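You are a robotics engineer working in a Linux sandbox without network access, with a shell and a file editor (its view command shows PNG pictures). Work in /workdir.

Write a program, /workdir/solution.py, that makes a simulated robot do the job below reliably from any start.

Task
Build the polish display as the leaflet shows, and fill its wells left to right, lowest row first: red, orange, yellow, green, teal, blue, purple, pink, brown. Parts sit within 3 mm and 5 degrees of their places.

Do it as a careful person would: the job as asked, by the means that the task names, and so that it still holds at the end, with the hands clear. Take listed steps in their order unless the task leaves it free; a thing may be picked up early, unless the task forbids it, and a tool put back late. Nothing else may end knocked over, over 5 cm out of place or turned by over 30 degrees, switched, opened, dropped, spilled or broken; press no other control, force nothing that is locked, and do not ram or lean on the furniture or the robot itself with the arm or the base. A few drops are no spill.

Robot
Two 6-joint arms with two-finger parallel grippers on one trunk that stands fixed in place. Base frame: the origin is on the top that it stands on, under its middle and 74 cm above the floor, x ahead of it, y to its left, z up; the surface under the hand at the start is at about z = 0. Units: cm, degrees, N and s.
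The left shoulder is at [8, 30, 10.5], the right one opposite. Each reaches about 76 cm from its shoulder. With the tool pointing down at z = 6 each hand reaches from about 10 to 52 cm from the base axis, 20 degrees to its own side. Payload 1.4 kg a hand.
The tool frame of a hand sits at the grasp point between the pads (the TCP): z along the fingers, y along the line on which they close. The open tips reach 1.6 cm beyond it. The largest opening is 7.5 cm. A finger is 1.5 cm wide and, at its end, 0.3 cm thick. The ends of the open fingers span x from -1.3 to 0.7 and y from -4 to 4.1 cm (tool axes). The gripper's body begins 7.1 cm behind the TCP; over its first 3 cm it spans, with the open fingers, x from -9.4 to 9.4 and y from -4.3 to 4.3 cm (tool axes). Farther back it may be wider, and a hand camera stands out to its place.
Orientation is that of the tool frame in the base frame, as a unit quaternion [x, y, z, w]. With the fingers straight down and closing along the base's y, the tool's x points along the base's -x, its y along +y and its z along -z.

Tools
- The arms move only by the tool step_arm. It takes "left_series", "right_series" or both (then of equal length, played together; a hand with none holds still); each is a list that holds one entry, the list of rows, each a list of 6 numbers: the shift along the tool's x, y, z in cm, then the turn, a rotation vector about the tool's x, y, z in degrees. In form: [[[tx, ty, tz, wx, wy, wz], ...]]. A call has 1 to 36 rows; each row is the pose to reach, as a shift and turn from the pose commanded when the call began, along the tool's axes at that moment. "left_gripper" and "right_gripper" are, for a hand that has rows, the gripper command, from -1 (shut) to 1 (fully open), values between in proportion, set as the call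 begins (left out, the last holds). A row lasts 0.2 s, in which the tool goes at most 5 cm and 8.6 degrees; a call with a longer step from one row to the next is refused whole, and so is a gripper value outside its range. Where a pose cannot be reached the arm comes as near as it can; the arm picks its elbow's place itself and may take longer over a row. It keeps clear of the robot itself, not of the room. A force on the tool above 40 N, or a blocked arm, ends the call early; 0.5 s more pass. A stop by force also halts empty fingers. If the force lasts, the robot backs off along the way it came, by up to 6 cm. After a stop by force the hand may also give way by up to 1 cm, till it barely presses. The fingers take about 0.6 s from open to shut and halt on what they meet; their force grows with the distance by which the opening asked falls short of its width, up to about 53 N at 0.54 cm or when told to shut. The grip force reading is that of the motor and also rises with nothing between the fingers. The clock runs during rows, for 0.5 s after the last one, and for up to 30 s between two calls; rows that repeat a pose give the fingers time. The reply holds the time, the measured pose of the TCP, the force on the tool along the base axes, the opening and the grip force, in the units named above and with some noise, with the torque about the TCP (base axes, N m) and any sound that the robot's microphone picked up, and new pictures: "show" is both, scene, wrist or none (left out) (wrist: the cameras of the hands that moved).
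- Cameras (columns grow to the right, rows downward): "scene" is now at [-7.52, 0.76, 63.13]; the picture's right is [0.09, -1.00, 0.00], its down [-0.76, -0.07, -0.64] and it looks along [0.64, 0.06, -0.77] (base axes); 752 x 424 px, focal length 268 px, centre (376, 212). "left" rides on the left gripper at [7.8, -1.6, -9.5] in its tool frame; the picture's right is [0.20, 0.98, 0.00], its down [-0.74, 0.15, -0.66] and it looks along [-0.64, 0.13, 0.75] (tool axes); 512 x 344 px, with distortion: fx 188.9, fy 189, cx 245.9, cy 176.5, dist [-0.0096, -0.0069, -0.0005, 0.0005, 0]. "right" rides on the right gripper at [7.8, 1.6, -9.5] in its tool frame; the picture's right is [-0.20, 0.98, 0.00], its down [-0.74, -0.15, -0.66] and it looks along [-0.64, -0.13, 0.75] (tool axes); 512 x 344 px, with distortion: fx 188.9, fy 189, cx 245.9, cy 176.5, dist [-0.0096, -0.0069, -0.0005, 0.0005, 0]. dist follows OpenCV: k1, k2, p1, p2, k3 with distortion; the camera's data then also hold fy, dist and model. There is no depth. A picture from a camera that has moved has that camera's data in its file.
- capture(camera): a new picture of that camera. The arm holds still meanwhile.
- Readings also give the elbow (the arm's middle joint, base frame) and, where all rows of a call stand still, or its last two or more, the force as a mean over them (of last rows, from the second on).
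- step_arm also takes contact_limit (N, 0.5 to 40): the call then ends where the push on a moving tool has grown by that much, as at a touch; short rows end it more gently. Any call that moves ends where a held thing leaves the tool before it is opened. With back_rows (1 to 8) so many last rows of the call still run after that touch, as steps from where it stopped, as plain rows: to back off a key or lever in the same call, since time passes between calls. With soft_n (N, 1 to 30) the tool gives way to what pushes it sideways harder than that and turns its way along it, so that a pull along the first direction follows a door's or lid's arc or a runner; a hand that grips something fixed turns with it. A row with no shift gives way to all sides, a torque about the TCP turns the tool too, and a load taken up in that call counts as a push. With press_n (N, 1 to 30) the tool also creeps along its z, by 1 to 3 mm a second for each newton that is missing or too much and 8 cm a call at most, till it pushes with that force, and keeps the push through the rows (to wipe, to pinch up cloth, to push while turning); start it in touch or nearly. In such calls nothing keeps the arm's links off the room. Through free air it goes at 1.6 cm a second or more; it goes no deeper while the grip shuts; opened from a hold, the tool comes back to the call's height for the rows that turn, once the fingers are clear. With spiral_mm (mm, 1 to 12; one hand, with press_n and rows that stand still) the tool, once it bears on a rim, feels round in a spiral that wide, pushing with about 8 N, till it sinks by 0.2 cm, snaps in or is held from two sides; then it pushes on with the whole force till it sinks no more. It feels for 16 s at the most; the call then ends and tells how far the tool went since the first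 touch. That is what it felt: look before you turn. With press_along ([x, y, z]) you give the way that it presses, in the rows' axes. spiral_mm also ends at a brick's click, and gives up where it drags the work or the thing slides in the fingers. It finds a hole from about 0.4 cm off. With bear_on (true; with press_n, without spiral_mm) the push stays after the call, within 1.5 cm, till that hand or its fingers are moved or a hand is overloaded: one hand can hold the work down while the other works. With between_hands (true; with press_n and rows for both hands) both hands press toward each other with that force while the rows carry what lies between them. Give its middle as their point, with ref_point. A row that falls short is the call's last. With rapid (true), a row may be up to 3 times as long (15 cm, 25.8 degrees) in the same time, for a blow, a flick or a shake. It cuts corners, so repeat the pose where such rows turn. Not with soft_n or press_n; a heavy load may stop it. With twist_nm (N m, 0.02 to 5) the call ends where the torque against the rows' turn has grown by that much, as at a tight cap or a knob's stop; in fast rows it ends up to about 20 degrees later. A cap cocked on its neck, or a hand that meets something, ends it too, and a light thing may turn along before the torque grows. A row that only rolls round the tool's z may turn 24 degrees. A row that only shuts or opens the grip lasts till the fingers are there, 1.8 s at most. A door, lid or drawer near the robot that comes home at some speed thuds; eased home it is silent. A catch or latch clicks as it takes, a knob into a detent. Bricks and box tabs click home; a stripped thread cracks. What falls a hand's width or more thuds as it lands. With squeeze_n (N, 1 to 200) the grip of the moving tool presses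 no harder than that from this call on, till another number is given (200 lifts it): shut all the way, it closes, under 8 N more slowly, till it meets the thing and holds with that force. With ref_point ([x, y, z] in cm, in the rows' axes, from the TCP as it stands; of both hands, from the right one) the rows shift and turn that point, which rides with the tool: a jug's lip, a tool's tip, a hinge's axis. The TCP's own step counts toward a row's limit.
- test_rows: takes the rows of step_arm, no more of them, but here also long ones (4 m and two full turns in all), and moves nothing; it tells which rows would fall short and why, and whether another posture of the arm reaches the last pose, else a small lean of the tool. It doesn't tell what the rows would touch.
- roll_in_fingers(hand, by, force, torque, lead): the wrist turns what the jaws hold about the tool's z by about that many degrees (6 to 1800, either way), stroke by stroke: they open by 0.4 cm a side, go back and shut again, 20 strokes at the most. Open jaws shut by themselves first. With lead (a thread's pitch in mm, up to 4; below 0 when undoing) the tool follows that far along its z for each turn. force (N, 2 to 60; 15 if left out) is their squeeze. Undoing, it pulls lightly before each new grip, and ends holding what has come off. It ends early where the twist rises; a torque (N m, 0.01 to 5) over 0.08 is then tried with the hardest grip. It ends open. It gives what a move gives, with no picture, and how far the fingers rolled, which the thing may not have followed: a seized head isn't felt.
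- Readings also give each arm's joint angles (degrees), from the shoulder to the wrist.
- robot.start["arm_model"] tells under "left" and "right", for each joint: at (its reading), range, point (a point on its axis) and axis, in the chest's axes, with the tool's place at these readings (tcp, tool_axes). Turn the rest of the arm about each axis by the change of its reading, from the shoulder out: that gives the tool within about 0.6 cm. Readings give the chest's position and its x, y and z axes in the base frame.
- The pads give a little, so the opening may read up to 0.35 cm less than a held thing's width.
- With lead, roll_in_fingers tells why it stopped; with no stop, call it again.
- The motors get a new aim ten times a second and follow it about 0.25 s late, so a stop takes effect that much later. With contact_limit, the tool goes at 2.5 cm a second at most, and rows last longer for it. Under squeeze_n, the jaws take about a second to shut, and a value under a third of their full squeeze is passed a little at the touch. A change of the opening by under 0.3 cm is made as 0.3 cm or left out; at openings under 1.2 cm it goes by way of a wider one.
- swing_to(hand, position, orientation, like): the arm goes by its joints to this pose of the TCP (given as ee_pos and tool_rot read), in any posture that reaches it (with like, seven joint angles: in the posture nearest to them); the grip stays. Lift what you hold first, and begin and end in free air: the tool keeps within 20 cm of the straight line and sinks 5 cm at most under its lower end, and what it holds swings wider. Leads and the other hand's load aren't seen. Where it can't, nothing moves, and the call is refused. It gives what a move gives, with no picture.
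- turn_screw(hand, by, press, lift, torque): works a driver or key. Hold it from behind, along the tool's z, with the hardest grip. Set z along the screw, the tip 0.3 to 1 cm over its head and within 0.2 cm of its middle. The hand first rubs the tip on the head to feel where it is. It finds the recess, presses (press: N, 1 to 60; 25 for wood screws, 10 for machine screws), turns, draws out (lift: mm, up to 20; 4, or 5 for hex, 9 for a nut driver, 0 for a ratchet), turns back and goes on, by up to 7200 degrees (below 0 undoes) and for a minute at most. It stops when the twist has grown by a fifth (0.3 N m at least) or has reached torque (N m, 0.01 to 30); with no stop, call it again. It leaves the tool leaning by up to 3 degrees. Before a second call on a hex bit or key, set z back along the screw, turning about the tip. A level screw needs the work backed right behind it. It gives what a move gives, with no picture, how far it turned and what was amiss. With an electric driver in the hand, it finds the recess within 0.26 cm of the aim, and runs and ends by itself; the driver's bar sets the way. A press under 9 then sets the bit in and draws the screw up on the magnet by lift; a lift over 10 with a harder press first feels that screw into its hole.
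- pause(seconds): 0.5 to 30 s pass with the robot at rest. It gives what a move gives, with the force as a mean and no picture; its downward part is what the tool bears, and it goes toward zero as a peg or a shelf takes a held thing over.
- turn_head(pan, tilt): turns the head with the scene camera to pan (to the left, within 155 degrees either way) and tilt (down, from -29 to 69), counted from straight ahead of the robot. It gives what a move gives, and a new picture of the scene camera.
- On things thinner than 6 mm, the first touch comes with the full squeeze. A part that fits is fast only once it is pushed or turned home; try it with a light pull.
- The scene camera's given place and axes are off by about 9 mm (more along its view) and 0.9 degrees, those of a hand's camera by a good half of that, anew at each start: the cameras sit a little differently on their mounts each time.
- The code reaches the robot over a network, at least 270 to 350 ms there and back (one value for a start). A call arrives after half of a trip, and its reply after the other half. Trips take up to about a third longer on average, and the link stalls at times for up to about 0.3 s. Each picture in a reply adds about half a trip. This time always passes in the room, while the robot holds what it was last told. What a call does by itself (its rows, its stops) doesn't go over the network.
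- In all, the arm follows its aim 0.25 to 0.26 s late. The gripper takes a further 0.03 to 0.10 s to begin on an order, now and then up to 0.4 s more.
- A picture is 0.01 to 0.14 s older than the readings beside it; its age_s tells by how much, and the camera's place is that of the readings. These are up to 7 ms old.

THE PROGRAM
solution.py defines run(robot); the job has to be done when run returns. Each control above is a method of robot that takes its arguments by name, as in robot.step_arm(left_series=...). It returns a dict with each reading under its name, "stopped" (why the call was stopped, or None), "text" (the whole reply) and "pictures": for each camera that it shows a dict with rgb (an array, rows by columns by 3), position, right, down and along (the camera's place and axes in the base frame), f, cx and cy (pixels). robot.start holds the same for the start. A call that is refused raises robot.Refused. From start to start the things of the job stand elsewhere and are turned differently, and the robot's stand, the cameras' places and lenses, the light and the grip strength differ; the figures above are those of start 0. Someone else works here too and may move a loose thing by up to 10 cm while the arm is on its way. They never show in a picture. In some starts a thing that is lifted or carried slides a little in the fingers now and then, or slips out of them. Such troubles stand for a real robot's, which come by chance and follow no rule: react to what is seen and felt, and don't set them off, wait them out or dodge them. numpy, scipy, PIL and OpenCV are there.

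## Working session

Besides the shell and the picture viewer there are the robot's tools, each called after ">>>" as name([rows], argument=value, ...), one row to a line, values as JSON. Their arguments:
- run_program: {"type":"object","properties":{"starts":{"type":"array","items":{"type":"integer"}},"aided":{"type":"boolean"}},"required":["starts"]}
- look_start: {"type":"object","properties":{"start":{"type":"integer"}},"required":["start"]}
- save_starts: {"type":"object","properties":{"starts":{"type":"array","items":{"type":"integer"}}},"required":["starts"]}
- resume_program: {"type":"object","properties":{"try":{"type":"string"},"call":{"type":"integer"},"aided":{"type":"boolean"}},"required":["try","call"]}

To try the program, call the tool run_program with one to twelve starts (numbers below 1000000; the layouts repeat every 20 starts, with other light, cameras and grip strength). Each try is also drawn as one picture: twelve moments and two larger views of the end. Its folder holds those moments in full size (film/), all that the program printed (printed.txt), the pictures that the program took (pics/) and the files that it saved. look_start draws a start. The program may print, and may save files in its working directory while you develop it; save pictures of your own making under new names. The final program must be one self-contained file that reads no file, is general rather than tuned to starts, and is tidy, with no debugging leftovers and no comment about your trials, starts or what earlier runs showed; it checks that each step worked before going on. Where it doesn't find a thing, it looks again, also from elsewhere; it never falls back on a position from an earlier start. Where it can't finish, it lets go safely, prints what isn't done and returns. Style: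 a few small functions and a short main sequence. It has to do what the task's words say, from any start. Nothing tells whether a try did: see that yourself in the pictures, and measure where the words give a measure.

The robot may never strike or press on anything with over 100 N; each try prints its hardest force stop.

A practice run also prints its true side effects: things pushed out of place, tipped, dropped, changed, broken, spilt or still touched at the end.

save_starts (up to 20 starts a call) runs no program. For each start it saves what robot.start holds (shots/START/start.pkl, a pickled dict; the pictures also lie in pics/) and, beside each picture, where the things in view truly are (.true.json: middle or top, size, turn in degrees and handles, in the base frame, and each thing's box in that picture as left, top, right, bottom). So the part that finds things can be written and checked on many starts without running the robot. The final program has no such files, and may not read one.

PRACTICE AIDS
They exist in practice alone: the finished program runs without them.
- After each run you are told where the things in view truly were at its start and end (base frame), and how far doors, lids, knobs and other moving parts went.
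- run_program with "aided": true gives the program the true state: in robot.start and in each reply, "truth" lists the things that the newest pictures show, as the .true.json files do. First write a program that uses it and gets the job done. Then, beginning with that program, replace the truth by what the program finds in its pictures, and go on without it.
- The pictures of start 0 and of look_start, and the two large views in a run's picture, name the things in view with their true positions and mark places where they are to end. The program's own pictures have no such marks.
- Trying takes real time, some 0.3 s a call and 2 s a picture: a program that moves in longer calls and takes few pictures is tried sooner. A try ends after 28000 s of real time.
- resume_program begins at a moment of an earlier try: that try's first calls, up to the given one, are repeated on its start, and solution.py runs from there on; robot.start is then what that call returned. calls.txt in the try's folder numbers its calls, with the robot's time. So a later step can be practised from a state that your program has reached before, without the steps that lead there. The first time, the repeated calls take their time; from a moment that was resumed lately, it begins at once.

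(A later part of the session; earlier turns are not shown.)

```bash
cd /workdir && wc -l dev/src/* && ls dev | head -150 | tr '\n' ' '
```

```text
  124 dev/src/10_poses.py
  153 dev/src/20_shapes.py
  108 dev/src/25_kinds.py
  206 dev/src/30_vision.py
  204 dev/src/40_world.py
  236 dev/src/50_robot.py
  162 dev/src/60_plan.py
  144 dev/src/65_grips.py
  269 dev/src/70_skills.py
  192 dev/src/80_search.py
   63 dev/src/90_main.py
 1861 total
all.sh base.py build.sh cal_004_start0.pkl cal_004_start3.pkl calls.py cmp.sh data.py dump.py e1.py e2.py e3.py e4.py ed.py fake.py fit0.py h.sh kin.py lg.sh lib.py replay.py rp.py sh.py sheet.py src src_025 src_027 src_036 src_041 src_v1 state.py t1.py t10.py t11.py t12.py t13.py t14.py t15.py t16.py t17.py t18.py t2.py t20.py t21.py t22.py t23.py t24.py t25.py t26.py t27.py t28.py t29.py t3.py t30.py t31.py t32.py t33.py t34.py t35.py t36.py t37.py t4.py t40.py t41.py t42.py t5.py t50.py t51.py t52.py t53.py t54.py t55.py t56.py t57.py t58.py t6.py t60.py t61.py t7.py t8.py t9.py v_both.py v_drop.py v_matt.py v_slide.py v_soft.py v_sure.py v_tie.py v_wide.py why.py x1.py x2.py x3.py x4.py x5.py x6.py x7.py x_common.py x_dbg.py x_drop.py x_h1.py x_h2.py x_h3.py x_h4.py x_panels.py x_rec.py x_res.py x_resume.py x_survey.py 
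```

```bash
cd /workdir && cat dev/src/60_plan* dev/src/65_grips*
```

```text
# ---------------------------------------------------------------- planning

REST = {side: np.array([20. * side, -25, -15, -35, 0, 0]) for side in (1, -1)}


def distances(points, solids):
    """How far points lie outside solids, at least; solids are (..., 6, 4) and points (..., n, 3)."""
    return (points @ np.swapaxes(solids[..., :3], -1, -2) + solids[..., None, :, 3]).max(-1)


def clearance(bodies, solids, enough=3.):
    """For bodies, each with an array of poses, the room left to the solids at each pose."""
    room = np.full(len(bodies[0][1]), float(enough))
    for body, poses in bodies:
        points, radii = body.balls[:, :3], body.balls[:, 3]
        middle = points.mean(0)
        rough = distances(poses[:, :3] @ np.r_[middle, 1], solids) - (norm(points - middle, axis=1) + radii).max()
        solid, at = np.nonzero(rough < np.minimum(room, enough))
        for i in range(0, len(at), 500):
            near = (solids[solid[i:i + 500]] @ poses[at[i:i + 500]]).astype(np.float32)
            fine = (near @ np.c_[points, np.ones(len(points))].T.astype(np.float32)).max(1) - radii
            np.minimum.at(room, at[i:i + 500], fine.min(1))
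    return room


def room_at(arm, joints, solids, opening, load=None, enough=3.):
    """The room that an arm has at a series of joint angles, to solids and to itself; load is a shape and its pose in the hand."""
    frames = arm.frames(joints)
    bodies = arm.bodies(frames, opening) + ([(load[0], frames[6] @ load[1])] if load else [])
    # The upper arm's place is surer, so it needs less room.
    room = np.minimum(clearance(bodies[:4] + bodies[6:], solids, enough), 3 * clearance(bodies[5:6], solids, enough / 3))
    for k in (0, 1):
        ends = [(body, inv(frames[k]) @ T) for body, T in bodies[:4] + bodies[7:]]
        room = np.minimum(room, 3 * (clearance(ends, LINK_BODIES[k].planes, 1 + enough / 3) - 1))
    return room


def surroundings(arm, floor=TRAY_TOP):
    """All that an arm must keep clear of as things stand."""
    other = arm.world.other(arm)
    return np.vstack([arm.world.solids(floor=floor), other.solids()] + ([other.held.solids()] if other.held else []))


def obstacles(arm, without=(), floor=TRAY_TOP):
    """All that an arm must keep clear of once the other has made way."""
    return np.vstack([arm.world.solids(without, floor), arm.world.other(arm).solids(REST[-arm.side], FULL_OPENING)])


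def load_of(arm):
    return arm.held and (arm.held.shape, arm.held.local)


def sweep(arm, start, goal, cm):
    """Joint angles from start to goal, in steps in which no part of the hand goes much farther than cm."""
    tools = arm.frames(np.linspace(start, goal, 7))[6]
    tips = apply(tools, [(0, 0, 8), (9, 0, -10), (-9, 0, -10), (0, 10, 0)])
    return np.linspace(start, goal, int(6 * norm(np.diff(tips, axis=0), axis=-1).max() / cm) + 2)


def find_route(arm, goal, opening, margin):
    """Joint angles between which the arm can go straight, from where it is to the goal; None if none are found."""
    start, solids, load = arm.true_joints(), surroundings(arm), load_of(arm)
    ends = np.array([start, goal])
    end_room, end_places = room_at(arm, ends, solids, opening, load), arm.frames(ends)[6][:, :3, 3]

    def is_free(a, b):
        joints = sweep(arm, a, b, 1.6)
        away = norm(arm.frames(joints)[6][:, None, :3, 3] - end_places, axis=-1)
        need = np.minimum(margin, (end_room - .25 + .12 * away).min(1))
        return arm.joint_room(joints).min() >= min(0, arm.joint_room(start)) and all(
            (room_at(arm, joints[k::3], solids, opening, load, margin + .1) >= need[k::3]).all() for k in range(min(3, len(joints))))

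    def shorten(route):
        last = next(k for k in range(len(route) - 1, 0, -1) if k == 1 or is_free(route[0], route[k]))
        return [route[0]] + (shorten(route[last:]) if last < len(route) - 1 else [route[-1]])

    if end_room[1] < -.2:
        return None
    if is_free(start, goal):
        return [start, goal]
    trees = [[start]], [[goal]]
    for attempt in range(600):
        own, other = trees[attempt % 2], trees[1 - attempt % 2]
        branch = own[RANDOM.integers(len(own))]
        tool = arm.frames(branch[-1])[6]
        if attempt % 6 < 4:
            stride = RANDOM.choice((.2, .5, 1))
            step = RANDOM.normal(size=6) * spread(0, 12) - (0, 0, 2, 0, 0, 0)
            via = arm.solve(shift(*RANDOM.normal((-2, 0, 6), 4) * stride) @ tool @ to_pose(step * stride))
        else:
            via = branch[-1] + RANDOM.uniform(0, .6) * (other[0][0] - branch[-1]) + RANDOM.normal((0, -8, -12, 0, 0, 0), 12)
        if arm.joint_room(via) > 2 and is_free(branch[-1], via):
            own.append(branch + [via])
            for partner in sorted(other, key=lambda b: norm(b[-1] - via))[:2]:
                if is_free(via, partner[-1]):
                    return shorten((own[-1] + partner[::-1])[::-1 if attempt % 2 else 1])
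    return None


def make_way(arm, solids):
    """Sends an idle arm to its rest if it is near solids."""
    if not arm.held and room_at(arm, arm.true_joints()[None], solids, arm.opening, enough=4)[0] < 3.9:
        travel(arm, REST[arm.side])


def try_route(arm, goal, opening=None):
    """Takes the arm through free air to true joint angles; tells whether it got there."""
    widest = max(arm.opening, opening or 0)
    route = next(filter(None, (find_route(arm, goal, widest, margin) for margin in (2.5, 1.2, .6))), [])
    for a, b in zip(route, route[1:]):
        share = np.linspace(0, 1, len(sweep(arm, a, b, 3.)) + int(np.abs(b - a).max() / 10) + 1)[1:, None]
        if not arm.play(a + (b - a) * (share + share * share * (3 - 2 * share)) / 2, **arm.gripper(opening) if opening else {}):
            return False
    return bool(route)


def travel(arm, goal, opening=None):
    """Takes the arm to true joint angles, if need be after sending the other arm to its rest."""
    other = arm.world.other(arm)
    if arm.joint_room(goal) < 0:
        raise Trouble(f'out of reach for the {arm.name} arm')
    if not (try_route(arm, goal, opening) or (other.held or try_route(other, REST[other.side])) and try_route(arm, goal, opening)):
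        raise Trouble(f'no free way for the {arm.name} arm')


def view_doubt(arm, joints, targets, solids, point):
    """How unsure one picture from these joint angles would leave things near a point; targets are shapes with their poses."""
    camera, lens = arm.frames(joints)[6] @ CAMERA_MOUNT[arm.side], arm.lens
    solids = np.vstack([solids, grown(np.delete(arm.solids(joints), CAMERA_SOLIDS, 0), .6)])
    doubt = 0
    for shape, T in targets:
        edges = seen_edges(shape, apply(inv(T), camera[:3, 3]))[::2]
        edges = edges[lens.contains(apply(inv(camera) @ T, edges[:, :3]), 20)]
        others = [other.planes @ inv(U) for other, U in targets if U is not T]
        edges = edges[~hidden(camera[:3, 3], apply(T, edges[:, :3]), np.vstack([solids] + [grown(o, -.05) for o in others]))]
        _, normals, derivative = EdgeFit(lens, edges, (), inv(camera) @ T, None).lay(np.zeros(6))
        rows = np.einsum('ni,nij->nj', normals, derivative) @ adjoint(shift(*apply(inv(T), point)))
        doubt += np.diag(inv(rows.T @ rows + np.diag(spread(.5, 3) ** -2.))) @ (1, 1, 1, 20, 20, 20)
    return doubt


def viewpoints(arm, point, near, far, n=4000):
    """Random joint angles at which the hand's camera has a point in the part of its picture that the hand leaves free."""
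    way = unit(RANDOM.normal(size=(n, 3)))
    way[:, 2] = -np.abs(way[:, 2])
    right = unit(np.cross(Z, way) + RANDOM.normal(size=(n, 3)) * .4)
    down = unit(np.cross(way, right))
    cameras = shift(*(point - way * RANDOM.uniform(near, far, (n, 1))).T)
    cameras[:, :3, :3] = np.stack([np.cross(down, way), down, way], -1)
    cameras = cameras @ turn(Y, RANDOM.uniform(-25, 25, n)) @ turn(X, RANDOM.uniform(-32, -15, n))
    joints = arm.solve(cameras @ inv(CAMERA_MOUNT[arm.side]))
    return joints[arm.joint_room(joints) > 4]


def find_view(arm, targets, point, solids):
    """The joint angles from which the hand's camera best sees shapes at their poses, near a point; None if there are none."""
    joints = np.vstack([arm.true_joints(), viewpoints(arm, point, 15, 45)])
    blocking = np.vstack([solids] + [shape.planes @ inv(T) for shape, T in targets])
    joints = joints[room_at(arm, joints, blocking, arm.opening, enough=3.) > 2.9][:60]
    return min(joints, default=None, key=lambda q: view_doubt(arm, q, targets, solids, point) * (1 + norm(q - arm.true_joints()) / 300))


# ---------------------------------------------------------------- choosing grips

APPROACH = shift(z=-np.array([0, .9, 1.8, 2.7, 3.5, 4.7, 6, 7.5, 9]))  # the way between a grip and its stand-off
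FINGER_GAP, RELEASE_GAP = .7, .35


def within_reach(arm, series, needed):
    """Series of tool poses, each cut short, after the needed ones, where the arm reaches no farther."""
    for k in range(needed, series.shape[-3]):
        reached = arm.joint_room(arm.solve(series[..., k, :, :])) > 5
        series[..., k, :, :] = np.where(reached[..., None, None], series[..., k, :, :], series[..., k - 1, :, :])
    return series


def approach(arm, tools):
    return within_reach(arm, tools[..., None, :, :] @ APPROACH, 5)


def lift(arm, tools, heights=(2.6, 4)):
    return within_reach(arm, shift(z=np.array(heights)) @ tools[..., None, :, :], 1)


def strain(arm, tools, openings, solids, least=.15, degrees=3.):
    """The cost of candidates, each a series of tool poses; infinite where one is out of reach or has too little room."""
    joints = arm.solve(tools)
    openings, slack = np.broadcast_to(openings, joints.shape[:2]), arm.joint_room(joints).min(1)
    room = np.where(slack > degrees, 1.5, -9.)
    for k in range(tools.shape[1]):
        ok = room > least
        if ok.any():
            room[ok] = np.minimum(room[ok], room_at(arm, joints[ok, k], solids, openings[ok, k], enough=1.5))
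    twist = ((joints[:, 0, 4:] / 80) ** 2).sum(1)
    return np.where(room > least, .6 / np.maximum(room - least + .3, .3) + 8 / np.maximum(slack, 3) + twist, np.inf)


def picking_costs(arm, thing, grips):
    tools, openings = thing.pose() @ grips['pose'], grips['width'] + 2 * FINGER_GAP
    way = approach(arm, tools)
    cost = strain(arm, way, openings[:, None], obstacles(arm, floor=min(TRAY_TOP, thing.lowest()) + .1))
    ok = cost < np.inf
    cost[ok] += strain(arm, lift(arm, tools[ok]), grips['width'][ok, None], obstacles(arm, [thing])) / 4
    # Better a long approach, and fingers that stay above the trays.
    cost -= 3 * clearance(hand_bodies(tools, openings, arm.side), planes(corners(box(400, 400, (-9, TRAY_TOP))))[None], .4)
    return cost + 3 - .2 * norm(way[:, -1, :3, 3] - tools[:, :3, 3], axis=1) + grips['carrying']


def inserting_costs(arm, thing, grips, seat, allowance=0.):
    """The cost of putting a thing on its seat, for each grip and each of its ways in."""
    own = clearance(hand_bodies(grips['pose'], grips['width'] + 2 * RELEASE_GAP, arm.side), thing.shape.planes)
    ways = arm.world.foot.pose() @ seat @ thing.kind.ways
    cost = np.full((len(grips), len(ways)), np.inf)
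    grip, way = np.nonzero(np.tile((own > .15 - allowance) & (grips['inserting'] < np.inf), (len(ways), 1)).T)
    for k in range(ways.shape[1]):
        reached = arm.joint_room(arm.solve(ways[way, k] @ grips['pose'][grip])) > 3 - 10 * allowance
        grip, way = grip[reached], way[reached]
    keys = ways[way] @ grips['pose'][grip, None]
    tools = np.concatenate([approach(arm, keys[:, -1]), keys[:, thing.kind.stops], lift(arm, keys[:, 0], (0, 1.5))], 1)
    widths = grips['width'][grip, None] + 2 * RELEASE_GAP * (np.arange(tools.shape[1]) < len(APPROACH))
    cost[grip, way] = strain(arm, tools, widths, obstacles(arm, [thing]), thing.kind.room - allowance, 3 - 10 * allowance)
    if thing.kind is HEADERS:
        # The arm is stiffer at the end near its wrist, so that end should dip first.
        cost[grip, way] += .3 * ((keys[:, 1] - keys[:, -1]) @ inv(TOOL))[:, 2, 3]
    return cost + grips['inserting'][:, None]


def find_handover(giver, held, thing, costs):
    """Where the giver, with the grip held, can pass a thing to the other hand in one of the cheapest of its grips.
    Gives the giver's joint angles and the other hand's grip."""
    world, taker = giver.world, giver.world.other(giver)
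    order = np.argsort(costs)[:min(300, np.isfinite(costs).sum())]
    grips, costs, room = thing.kind.grips[order], costs[order], 1.5
    for back, retreat in ((0, 0), (2, 0), (4.5, 0), (9, 0), (0, 2), (0, 4.5)) if len(order) else ():
        bodies = hand_bodies(held['pose'] @ shift(z=-retreat), held['width'] + (2 * FINGER_GAP if back == 0 else 0), giver.side)
        solids = np.vstack([body.planes @ inv(T) for body, T in bodies] + [thing.shape.planes] * (retreat == 0))
        bodies = hand_bodies(grips['pose'] @ shift(z=-back), grips['width'] + (2 * FINGER_GAP if retreat == 0 else 0), taker.side)
        room = np.minimum(room, clearance(bodies, solids, 1.5))
    fits = room > (.2 if giver.held else .35)
    if not np.any(fits) or not len(order):
        return None
    grips, costs = grips[fits][:60], (costs + .6 / np.maximum(room, .1))[fits][:60]
    tools = shift(*RANDOM.uniform((16, -14, 12), (40, 14, 34), (5000, 3)).T)
    tools[:, :3, :3] = Rotation.from_quat(RANDOM.normal(size=(5000, 4))).as_matrix()
    tools = tools[giver.joint_room(giver.solve(tools)) > 8][:500]
    places = tools @ inv(held['pose'])
    slack = np.minimum(taker.joint_room(taker.solve(places[:, None] @ grips['pose'])), giver.joint_room(giver.solve(tools))[:, None])
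    total = np.where(slack > 8, costs + 10 / np.maximum(slack, 8) + .04 * tools[:, 2:3, 3], np.inf)
    total[clearance([(thing.shape, places)], world.solids([thing])) < 2.9] = np.inf
    best = np.argsort(total, axis=None)[:min(400, np.isfinite(total).sum())]
    where, which = np.unravel_index(best, total.shape)
    takes, widths = places[where, None] @ grips['pose'][which, None] @ APPROACH, grips['width'][which, None] + 2 * FINGER_GAP
    free = strain(giver, tools[where, None] @ APPROACH[::4], held['width'] + 2 * FINGER_GAP, world.solids([thing]), 1.4)
    free += strain(taker, takes, widths, world.solids([thing]), 1.4)
    for k in np.flatnonzero(free < np.inf)[:40]:
        joints = giver.solve(tools[where[k]])
        if strain(taker, takes[k:k + 1], widths[k], giver.solids(joints, held['width']), .3)[0] < np.inf:
            return joints, grips[which[k]]
    return None


def plan_handover(giver, held, thing, inserting, twice=True):
    """A handover after which the thing can be put in, or else can be handed back so that it can."""
    taker = giver.world.other(giver)
    plan = find_handover(giver, held, thing, inserting[taker])
    for _ in range(6 if twice and not plan else 0):
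        via = find_handover(giver, held, thing, thing.kind.grips['carrying'] + RANDOM.uniform(0, 4, len(thing.kind.grips)))
        if via and find_handover(taker, via[1], thing, inserting[giver]):
            return via
    return plan


def inserting_table(world, thing, seat):
    return {arm: inserting_costs(arm, thing, thing.kind.grips, seat).min(1) for arm in world.arms}


def plan_pick(world, thing, seat):
    """The arm and the grip with which to pick a thing up, where it can the same that put it in; None if no grip fits."""
    grips, inserting = thing.kind.grips, inserting_table(world, thing, seat)
    picking = np.array([picking_costs(arm, thing, grips) for arm in world.arms])
    picking += RANDOM.uniform(0, .05 + .5 * thing.misses, picking.shape)
    total = picking + [inserting[arm] for arm in world.arms]
    if total.min() < np.inf:
        side, index = np.unravel_index(total.argmin(), total.shape)
        return world.arms[side], grips[index]
    best = np.argsort(picking, axis=None)[:np.isfinite(picking).sum()]
    for twice, candidates in ((False, best[:150]), (True, best[:30:3])):
        for side, index in zip(*np.unravel_index(candidates, picking.shape)):
            if plan_handover(world.arms[side], grips[index], thing, inserting, twice):
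                return world.arms[side], grips[index]
    return None


def find_blocker(world, thing, seat):
    """A loose bottle that has to go before a grip fits a thing; None if there is none."""
    bottles = [other for other in world.found() if other.kind is BOTTLES and other.seat is None and other is not thing]
    before, blocker = world.filter.save(), None
    for bottle in sorted(bottles, key=lambda other: norm(other.middle() - thing.middle()))[:5]:
        bottle.local = NOWHERE
        if plan_pick(world, thing, seat):
            blocker = bottle
            break
    world.filter.restore(before)
    return blocker
```

```bash
cd /workdir && cat dev/src/70_skills* dev/src/90_main*
```

```text
# ---------------------------------------------------------------- handling the parts

def creep(arm, tool, thing):
    """Takes the open hand straight to a pose at a thing, if the way is free, and stops at a touch."""
    joints = arm.solve(np.array(between(arm.pose(), tool)))
    solids = surroundings(arm, min(TRAY_TOP, thing.lowest()))
    room = room_at(arm, np.vstack([arm.true_joints(), joints]), solids, arm.opening)
    if arm.joint_room(joints).min() < 0 or room.min() < min(room[0], 0) - .1:
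        raise Trouble(f'that grip no longer fits the {thing.name}')
    arm.play(joints, contact_limit=12)


def close_in(arm, thing, grip):
    """Brings the open fingers round a thing, checking on the way that it is still there, and shuts them."""
    world, way = arm.world, arm.solve(approach(arm, thing.pose() @ grip['pose']))
    is_held = thing.parent in world.arms
    make_way(world.other(arm), np.vstack([arm.solids(joints) for joints in way[::4]]))
    travel(arm, way[-1], grip['width'] + 2 * FINGER_GAP)
    stand_off = arm.pose()
    try:
        for step in range(5):
            share, count = world.look(world.arms if is_held else [arm], thing)
            if share < (.35 if step < 2 else .2) and count > 30 and not is_held:
                world.lose(thing)
                raise Trouble(f'the {thing.name} is not where it was')
            tool = thing.pose() @ grip['pose']
            if step == 4 or gap(arm.pose(), tool)[0] < .15:
                break
            creep(arm, tool @ APPROACH[0 if step else 4], thing)
        if gap(arm.pose(), tool)[0] > .5:
            raise Trouble(f'the fingers met something at the {thing.name}')
        arm.set_opening(0)
        if not -.45 < arm.opening - grip['width'] < .25:
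            arm.set_opening(max(arm.opening, grip['width']) + 2 * FINGER_GAP)
            raise Trouble(f'the fingers missed the {thing.name}')
    except Trouble:
        arm.move(stand_off)
        raise


def lift_off(arm):
    """Lifts the held thing; if it is cocked on the display it is levelled first, or it would jam and take other parts along."""
    thing, tool = arm.held, arm.pose()
    tilt = np.cross(thing.pose()[:3, 2], Z)
    if thing.lowest() > FOOT_TOP and thing.pose()[2, 2] > .98:
        level = about(thing.middle(), to_pose(np.r_[0, 0, 10 * norm(tilt), tilt])) @ tool
        if arm.joint_room(arm.solve(level)) > 0:
            arm.follow(between(tool, level, .3, 1), pressing=arm.pressing)
    if not arm.move(lift(arm, arm.pose(), (2, 2.7, 4))[-1]):
        raise Trouble(f'the {thing.name} is stuck')


def pick(thing, arm, grip):
    close_in(arm, thing, grip)
    if thing.kind is PANELS and thing.pose()[2, 2] > .9 and not thing.tumbled:
        arm.world.furniture.append(planes(apply(thing.pose(), corners(RACK))))
    arm.hold(thing, grip)
    lift_off(arm)


def let_go(arm, room):
    arm.release()
    arm.set_opening(arm.grip['width'] + 2 * room)
    arm.move(approach(arm, arm.pose())[-1])


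def put_down(arm, n=8000):
    """Sets the held thing on a free spot, as near to the front of the foot and as upright as the grip allows."""
    world, thing = arm.world, arm.held
    (x, y), slant = RANDOM.normal(size=(2, n)) * ((4,), (10,)), np.maximum(RANDOM.uniform(-90, 60, n), 0)
    rests = np.array(thing.kind.rests)[RANDOM.integers(len(thing.kind.rests), size=n)]
    yaws = turn(Z, RANDOM.uniform(0, 360, (2, n)))
    places = world.foot.pose() @ shift(x - 18, y) @ yaws[0] @ turn(X, slant) @ yaws[1] @ rests
    places[:, 2, 3] -= apply(places, np.vstack([corners(b) for b in thing.shape.boxes]))[..., 2].min(1)
    tools = places @ inv(thing.local)
    cost = strain(arm, np.concatenate([approach(arm, tools), lift(arm, tools)], 1), arm.opening + 2 * FINGER_GAP, obstacles(arm, floor=0), 0)
    cost[clearance([(thing.shape, places)], obstacles(arm, floor=-9)) < 1] = np.inf
    best = (cost + .3 * np.hypot(x, y) + slant + 20 * (slant > 0) - 5 * places[:, 2, 2]).argmin()
    if cost[best] == np.inf:
        raise Trouble(f'no room to put the {thing.name} down')
    travel(world.other(arm), REST[-arm.side])
    travel(arm, arm.solve(lift(arm, tools[best])[-1]))
    world.look([arm], thing)
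    arm.move(shift(z=-.2) @ places[best] @ inv(thing.local), contact_limit=10)
    thing.loosen(spread(.2, 2))
    let_go(arm, FINGER_GAP)
    if slant[best]:
        world.lose(thing)


def hole_darkness(arm, underside, n=60000):
    """Shows a face of the held bar to the head's camera; tells by what share it is darker where the holes would be than
    beside them, or None if it can't be shown."""
    world, thing, eye = arm.world, arm.held, arm.world.head.pose()[:3, 3]
    spots = apply(underside, [[(0, y + off, 0) for off in (-1, 1, -.25, 0, .25)] for y in (-SLOT_Y, SLOT_Y)])
    joints = RANDOM.uniform(JOINT_LOW, JOINT_HIGH, (n, 6))
    faces = arm.frames(joints)[6] @ thing.local @ underside
    facing = (unit(faces[:, :3, 3] - eye) * faces[:, :3, 2]).sum(1)
    joints = joints[(facing > .75) & (norm(faces[:, :3, 3] - (24, 0, 28), axis=1) < 20) & (arm.joint_room(joints) > 5)]
    joints = joints[room_at(arm, joints, obstacles(arm), arm.opening, load_of(arm)) > 2.9]

    def in_view(q):
        points = apply(arm.frames(q)[6] @ thing.local, spots)
        return points[~hidden(eye, points.reshape(-1, 3), grown(arm.solids(q), .3)).reshape(2, -1).any(1)]

    if not len(joints):
        return None
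    travel(world.other(arm), REST[-arm.side])
    travel(arm, max(joints, key=lambda q: len(in_view(q)) - norm(q - arm.true_joints()) / 200))
    x, y, _ = thing.middle() - eye
    picture, points = overview(world, np.arctan2(y, x) / DEG), in_view(arm.true_joints())
    if not len(points):
        return None
    light = sample(picture.rgb.max(2), picture.project(apply(inv(picture.camera.pose()), points)))
    return np.mean(1 - light[:, 2:].min(1) / light[:, :2].min(1))


def find_underside(arm):
    """Finds out which way up a bar is held that may have tumbled."""
    thing, scores = arm.held, []
    rolls = about(thing.shape.middle, turn(Y, LIKE_ROLLS[thing.kind]))
    for roll in rolls:
        scores.append(hole_darkness(arm, roll) or .22)
        if scores[-1] > .4:
            break
    roll = rolls[np.argmax(scores)]
    thing.reset(arm, thing.local @ roll, spread(.15, 1.5))
    arm.grip['pose'], thing.tumbled = inv(roll) @ arm.grip['pose'], False


def hand_over(giver, joints, grip):
    thing, taker = giver.held, giver.world.other(giver)
    make_way(taker, np.vstack([giver.solids(joints), thing.shape.planes @ inv(giver.frames(joints)[6] @ thing.local)]))
    travel(giver, joints)
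    close_in(taker, thing, grip)
    taker.hold(thing, grip)
    let_go(giver, FINGER_GAP)


def site(world, seat):
    """Where a seat is now: the display sways a little, so it goes by the parts that carry the seat."""
    seated = world.display()[1:]
    carriers = [thing for thing in seated if thing.kind is SHELVES and norm(thing.seat[[0, 2], 3] - seat[[0, 2], 3]) < 1]
    carriers = carriers or [thing for thing in seated if thing.kind is PANELS and seat[2, 3] > FOOT_TOP]
    offsets = [apply(thing.local @ inv(thing.seat), seat[:3, 3]) - seat[:3, 3] for thing in carriers]
    return world.foot.pose() @ shift(*np.mean(offsets or [(0, 0, 0)], axis=0)) @ seat


def misfit(world, thing, seat):
    """How far a thing's underside is off a seat, sideways and upward, and by how many degrees it is turned."""
    errors = inv(site(world, seat)) @ thing.pose() @ turn(Z, np.arange(0, 360, thing.kind.span))
    error = errors[errors[:, 0, 0].argmax()]
    base = corners(thing.shape.bounds)[::2]
    moves = apply(error, base) - base
    return norm(moves[:, :2], axis=1).max(), moves[:, 2].max(), gap(error, np.eye(4))[1]


def watch(arm, thing, place, keep_clear):
    """Brings an idle arm's camera to where it sees a thing at a place, and the display."""
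    world = arm.world
    marks = sorted(world.display()[1:], key=lambda part: norm(part.middle() - place[:3, 3]))[:2] or [world.foot]
    targets = [(thing.shape, place)] + [(t.shape, t.pose()) for t in marks]
    view = find_view(arm, targets, place[:3, 3], np.vstack([world.solids(marks + [thing]), grown(keep_clear, .5)]))
    if view is not None:
        travel(arm, view)


def line_up(arm, seat, way):
    """Brings the held thing to the beginning of a way into a seat, under the eyes of both hands."""
    world, thing = arm.world, arm.held
    first, dipped, last = site(world, seat) @ way[[0, 1, -1]]
    hover = arm.solve(lift(arm, first @ inv(thing.local), (0, 1.5))[-1])
    swept = np.vstack([arm.solids(hover), arm.solids(arm.solve(last @ inv(thing.local)))])
    make_way(world.other(arm), np.vstack([swept, thing.shape.planes @ inv(first)]))
    travel(arm, hover)
    watch(world.other(arm), thing, dipped, swept)
    arm.align(spread((.2, .05, .2), (1, 2, 1)))
    for step in range(5):
        world.look(world.arms, thing)
        tool = site(world, seat) @ way[0] @ inv(thing.local)
        if step == 4 or step and gap(arm.pose(), tool)[0] < .13:
            break
        arm.move(tool)


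def work_in(arm, seat, way):
    """Presses the held thing along a way into a seat, and looks at it."""
    world, thing = arm.world, arm.held
    nudge = shift(*RANDOM.normal(size=2) * min(.1, .05 * thing.misses))
    keys = site(world, seat) @ nudge @ way @ inv(thing.local)
    arm.follow([T for pair in zip(keys, keys[1:]) for T in between(*pair, .25, 1.5)], pressing=True, contact_limit=25)
    for part in world.display()[1:]:
        part.loosen(spread((0, .1, 0), (.5, 0, 0)) if part.kind is PANELS else spread((0, .15, 0), 0))
    thing.loosen(spread((.15, .03, .15), (1.5, 2.5, 1.5)), arm.pose())
    return world.look(world.arms, thing)[0]


def insert(arm, seat, way):
    """Works the held thing into its seat, and lets go once it is in."""
    world, thing = arm.world, arm.held
    line_up(arm, seat, way)
    work_in(arm, seat, way)
    sideways, upward, _ = misfit(world, thing, seat)
    if sideways > .8 or upward > .55 + max(0, way[-1, 2, 3]):
        lift_off(arm)
        raise Trouble(f'the {thing.name} did not go in')
    let_go(arm, RELEASE_GAP)
    for part in world.display()[1:]:
        part.reset(world.foot, part.seat, seated_doubt(part))
    confirm(world, thing, seat)


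def confirm(world, thing, seat):
    """Checks that a thing sits on its seat, and takes it to be there from now on."""
    thing.seat, thing.tumbled = None, False
    thing.reset(world.foot, inv(world.foot.pose()) @ site(world, seat), spread(.06, .4))
    for arm in (None, *world.arms):
        if arm:
            watch(arm, thing, thing.pose(), world.other(arm).solids())
        seen = world.look(world.arms, thing, good=.9)[0] > SEEN
        sideways, upward, degrees = misfit(world, thing, seat)
        if seen and max(sideways, upward) < .28 and degrees < 4:
            thing.seat = seat
            return thing.reset(world.foot, seat, seated_doubt(thing))
    thing.attach(world.ground)
    if not seen:
        world.lose(thing)
    raise Trouble(f'the {thing.name} does not sit right')


def seated_doubt(thing):
    return spread((.03, .03, .02), (.3, .05, .15)) if thing.kind is PANELS else spread((.04, .04 + .005 * thing.seat[2, 3], .02), .3)


def fetch(world, thing, seat):
    """Picks a thing up, or else a bottle that is in its way."""
    plan = plan_pick(world, thing, seat)
    if plan:
        return pick(thing, *plan)
    blocker = find_blocker(world, thing, seat)
    plan = blocker and plan_pick(world, blocker, seat)
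    if not plan:
        raise Trouble(f'no grip fits the {thing.name}')
    pick(blocker, *plan)
    raise Trouble(f'the {blocker.name} has to make way for the {thing.name}')


def advance(world, thing, seat):
    """Takes the next step toward getting a thing on its seat."""
    for arm in world.arms:
        if arm.held not in (None, thing):
            put_down(arm)
    arm = thing.parent
    if arm not in world.arms:
        if thing.tumbled and max(misfit(world, thing, seat)[:2]) < .5:
            return confirm(world, thing, seat)
        return fetch(world, thing, seat)
    if thing.tumbled and thing.kind in LIKE_ROLLS:
        return find_underside(arm)
    held = np.array([arm.grip], GRIP)
    held['pose'] = inv(thing.local)
    costs = inserting_costs(arm, thing, held, seat, .2)[0]
    if costs.min() < np.inf:
        return insert(arm, seat, thing.kind.ways[(costs + RANDOM.uniform(0, thing.misses, len(costs))).argmin()])
    plan = plan_handover(arm, held[0], thing, inserting_table(world, thing, seat))
    if plan:
        return hand_over(arm, *plan)
    put_down(arm)
    raise Trouble(f'that grip cannot bring the {thing.name} to its seat')
# ---------------------------------------------------------------- the job

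COLOURS = 'red', 'orange', 'yellow', 'green', 'teal', 'blue', 'purple', 'pink', 'brown'
TRIES = 8


def list_steps(world):
    """The leaflet's steps in their order, each as the parts that can go on a seat, and that seat on the foot."""
    world.add('leaflet', LEAFLETS, 'white')
    world.foot = world.add('foot', FEET, 'white')
    panels = [world.add('side panel', PANELS, 'black') for _ in range(2)]
    shelves = [world.add('shelf', SHELVES, 'white') for _ in range(3)]
    rail, *rows, top = (shift(x, 0, SLOT_FLOOR + height) for _, _, height, x, _, _ in STEPS)
    wells = [row @ shift(0, y, WELL_FLOOR) for row in rows for y in WELL_Y]
    return ([(panels, shift(0, y, SLOT_FLOOR)) for y in (SLOT_Y, -SLOT_Y)] + [(shelves, row) for row in rows]
            + [([world.add('rail', RAILS, 'gold')], rail)]
            + [([world.add(colour + ' bottle', BOTTLES, colour, 'gold')], well) for colour, well in zip(COLOURS, wells)]
            + [([world.add('header', HEADERS, 'rose')], top)])


def install(world, things, seat):
    """Gets one of these things on the seat, and tries again after each trouble."""
    troubles = 0
    while not any(thing.seat is seat for thing in things):
        loose = [thing for thing in things if thing.seat is None]
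        thing = loose[0]
        try:
            if world.stale or not any(thing.found for thing in loose):
                search(world)
            thing = min(loose, key=lambda t: (not t.found, t.parent not in world.arms, t.middle()[1] + 10 * t.misses - 150 * t.tumbled))
            if not thing.found:
                raise Trouble(f'the {thing.name} is nowhere to be seen')
            advance(world, thing, seat)
        except (Trouble, world.robot.Refused) as trouble:
            thing.misses, troubles = thing.misses + 1, troubles + 1
            if troubles == TRIES:
                raise Trouble(trouble)
            print(f'Trying again: {trouble}.')


def clear_hands(world):
    for arm in world.arms:
        if arm.held:
            put_down(arm)
    for arm in world.arms:
        travel(arm, REST[arm.side])


def run(robot):
    world = World(robot)
    steps = list_steps(world)
    try:
        survey(world)
        for things, seat in steps:
            install(world, things, seat)
    except (Trouble, robot.Refused) as trouble:
        print(f'Giving up: {trouble}.')
    try:
        clear_hands(world)
    except (Trouble, robot.Refused) as trouble:
        print(f'The hands are not parked: {trouble}.')
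    missing = [thing.name for thing in world.things if thing.kind.loose and thing.seat is None]
    print('Not in place: ' + ', '.join(missing) + '.' if missing else 'The display is built and filled.')
```

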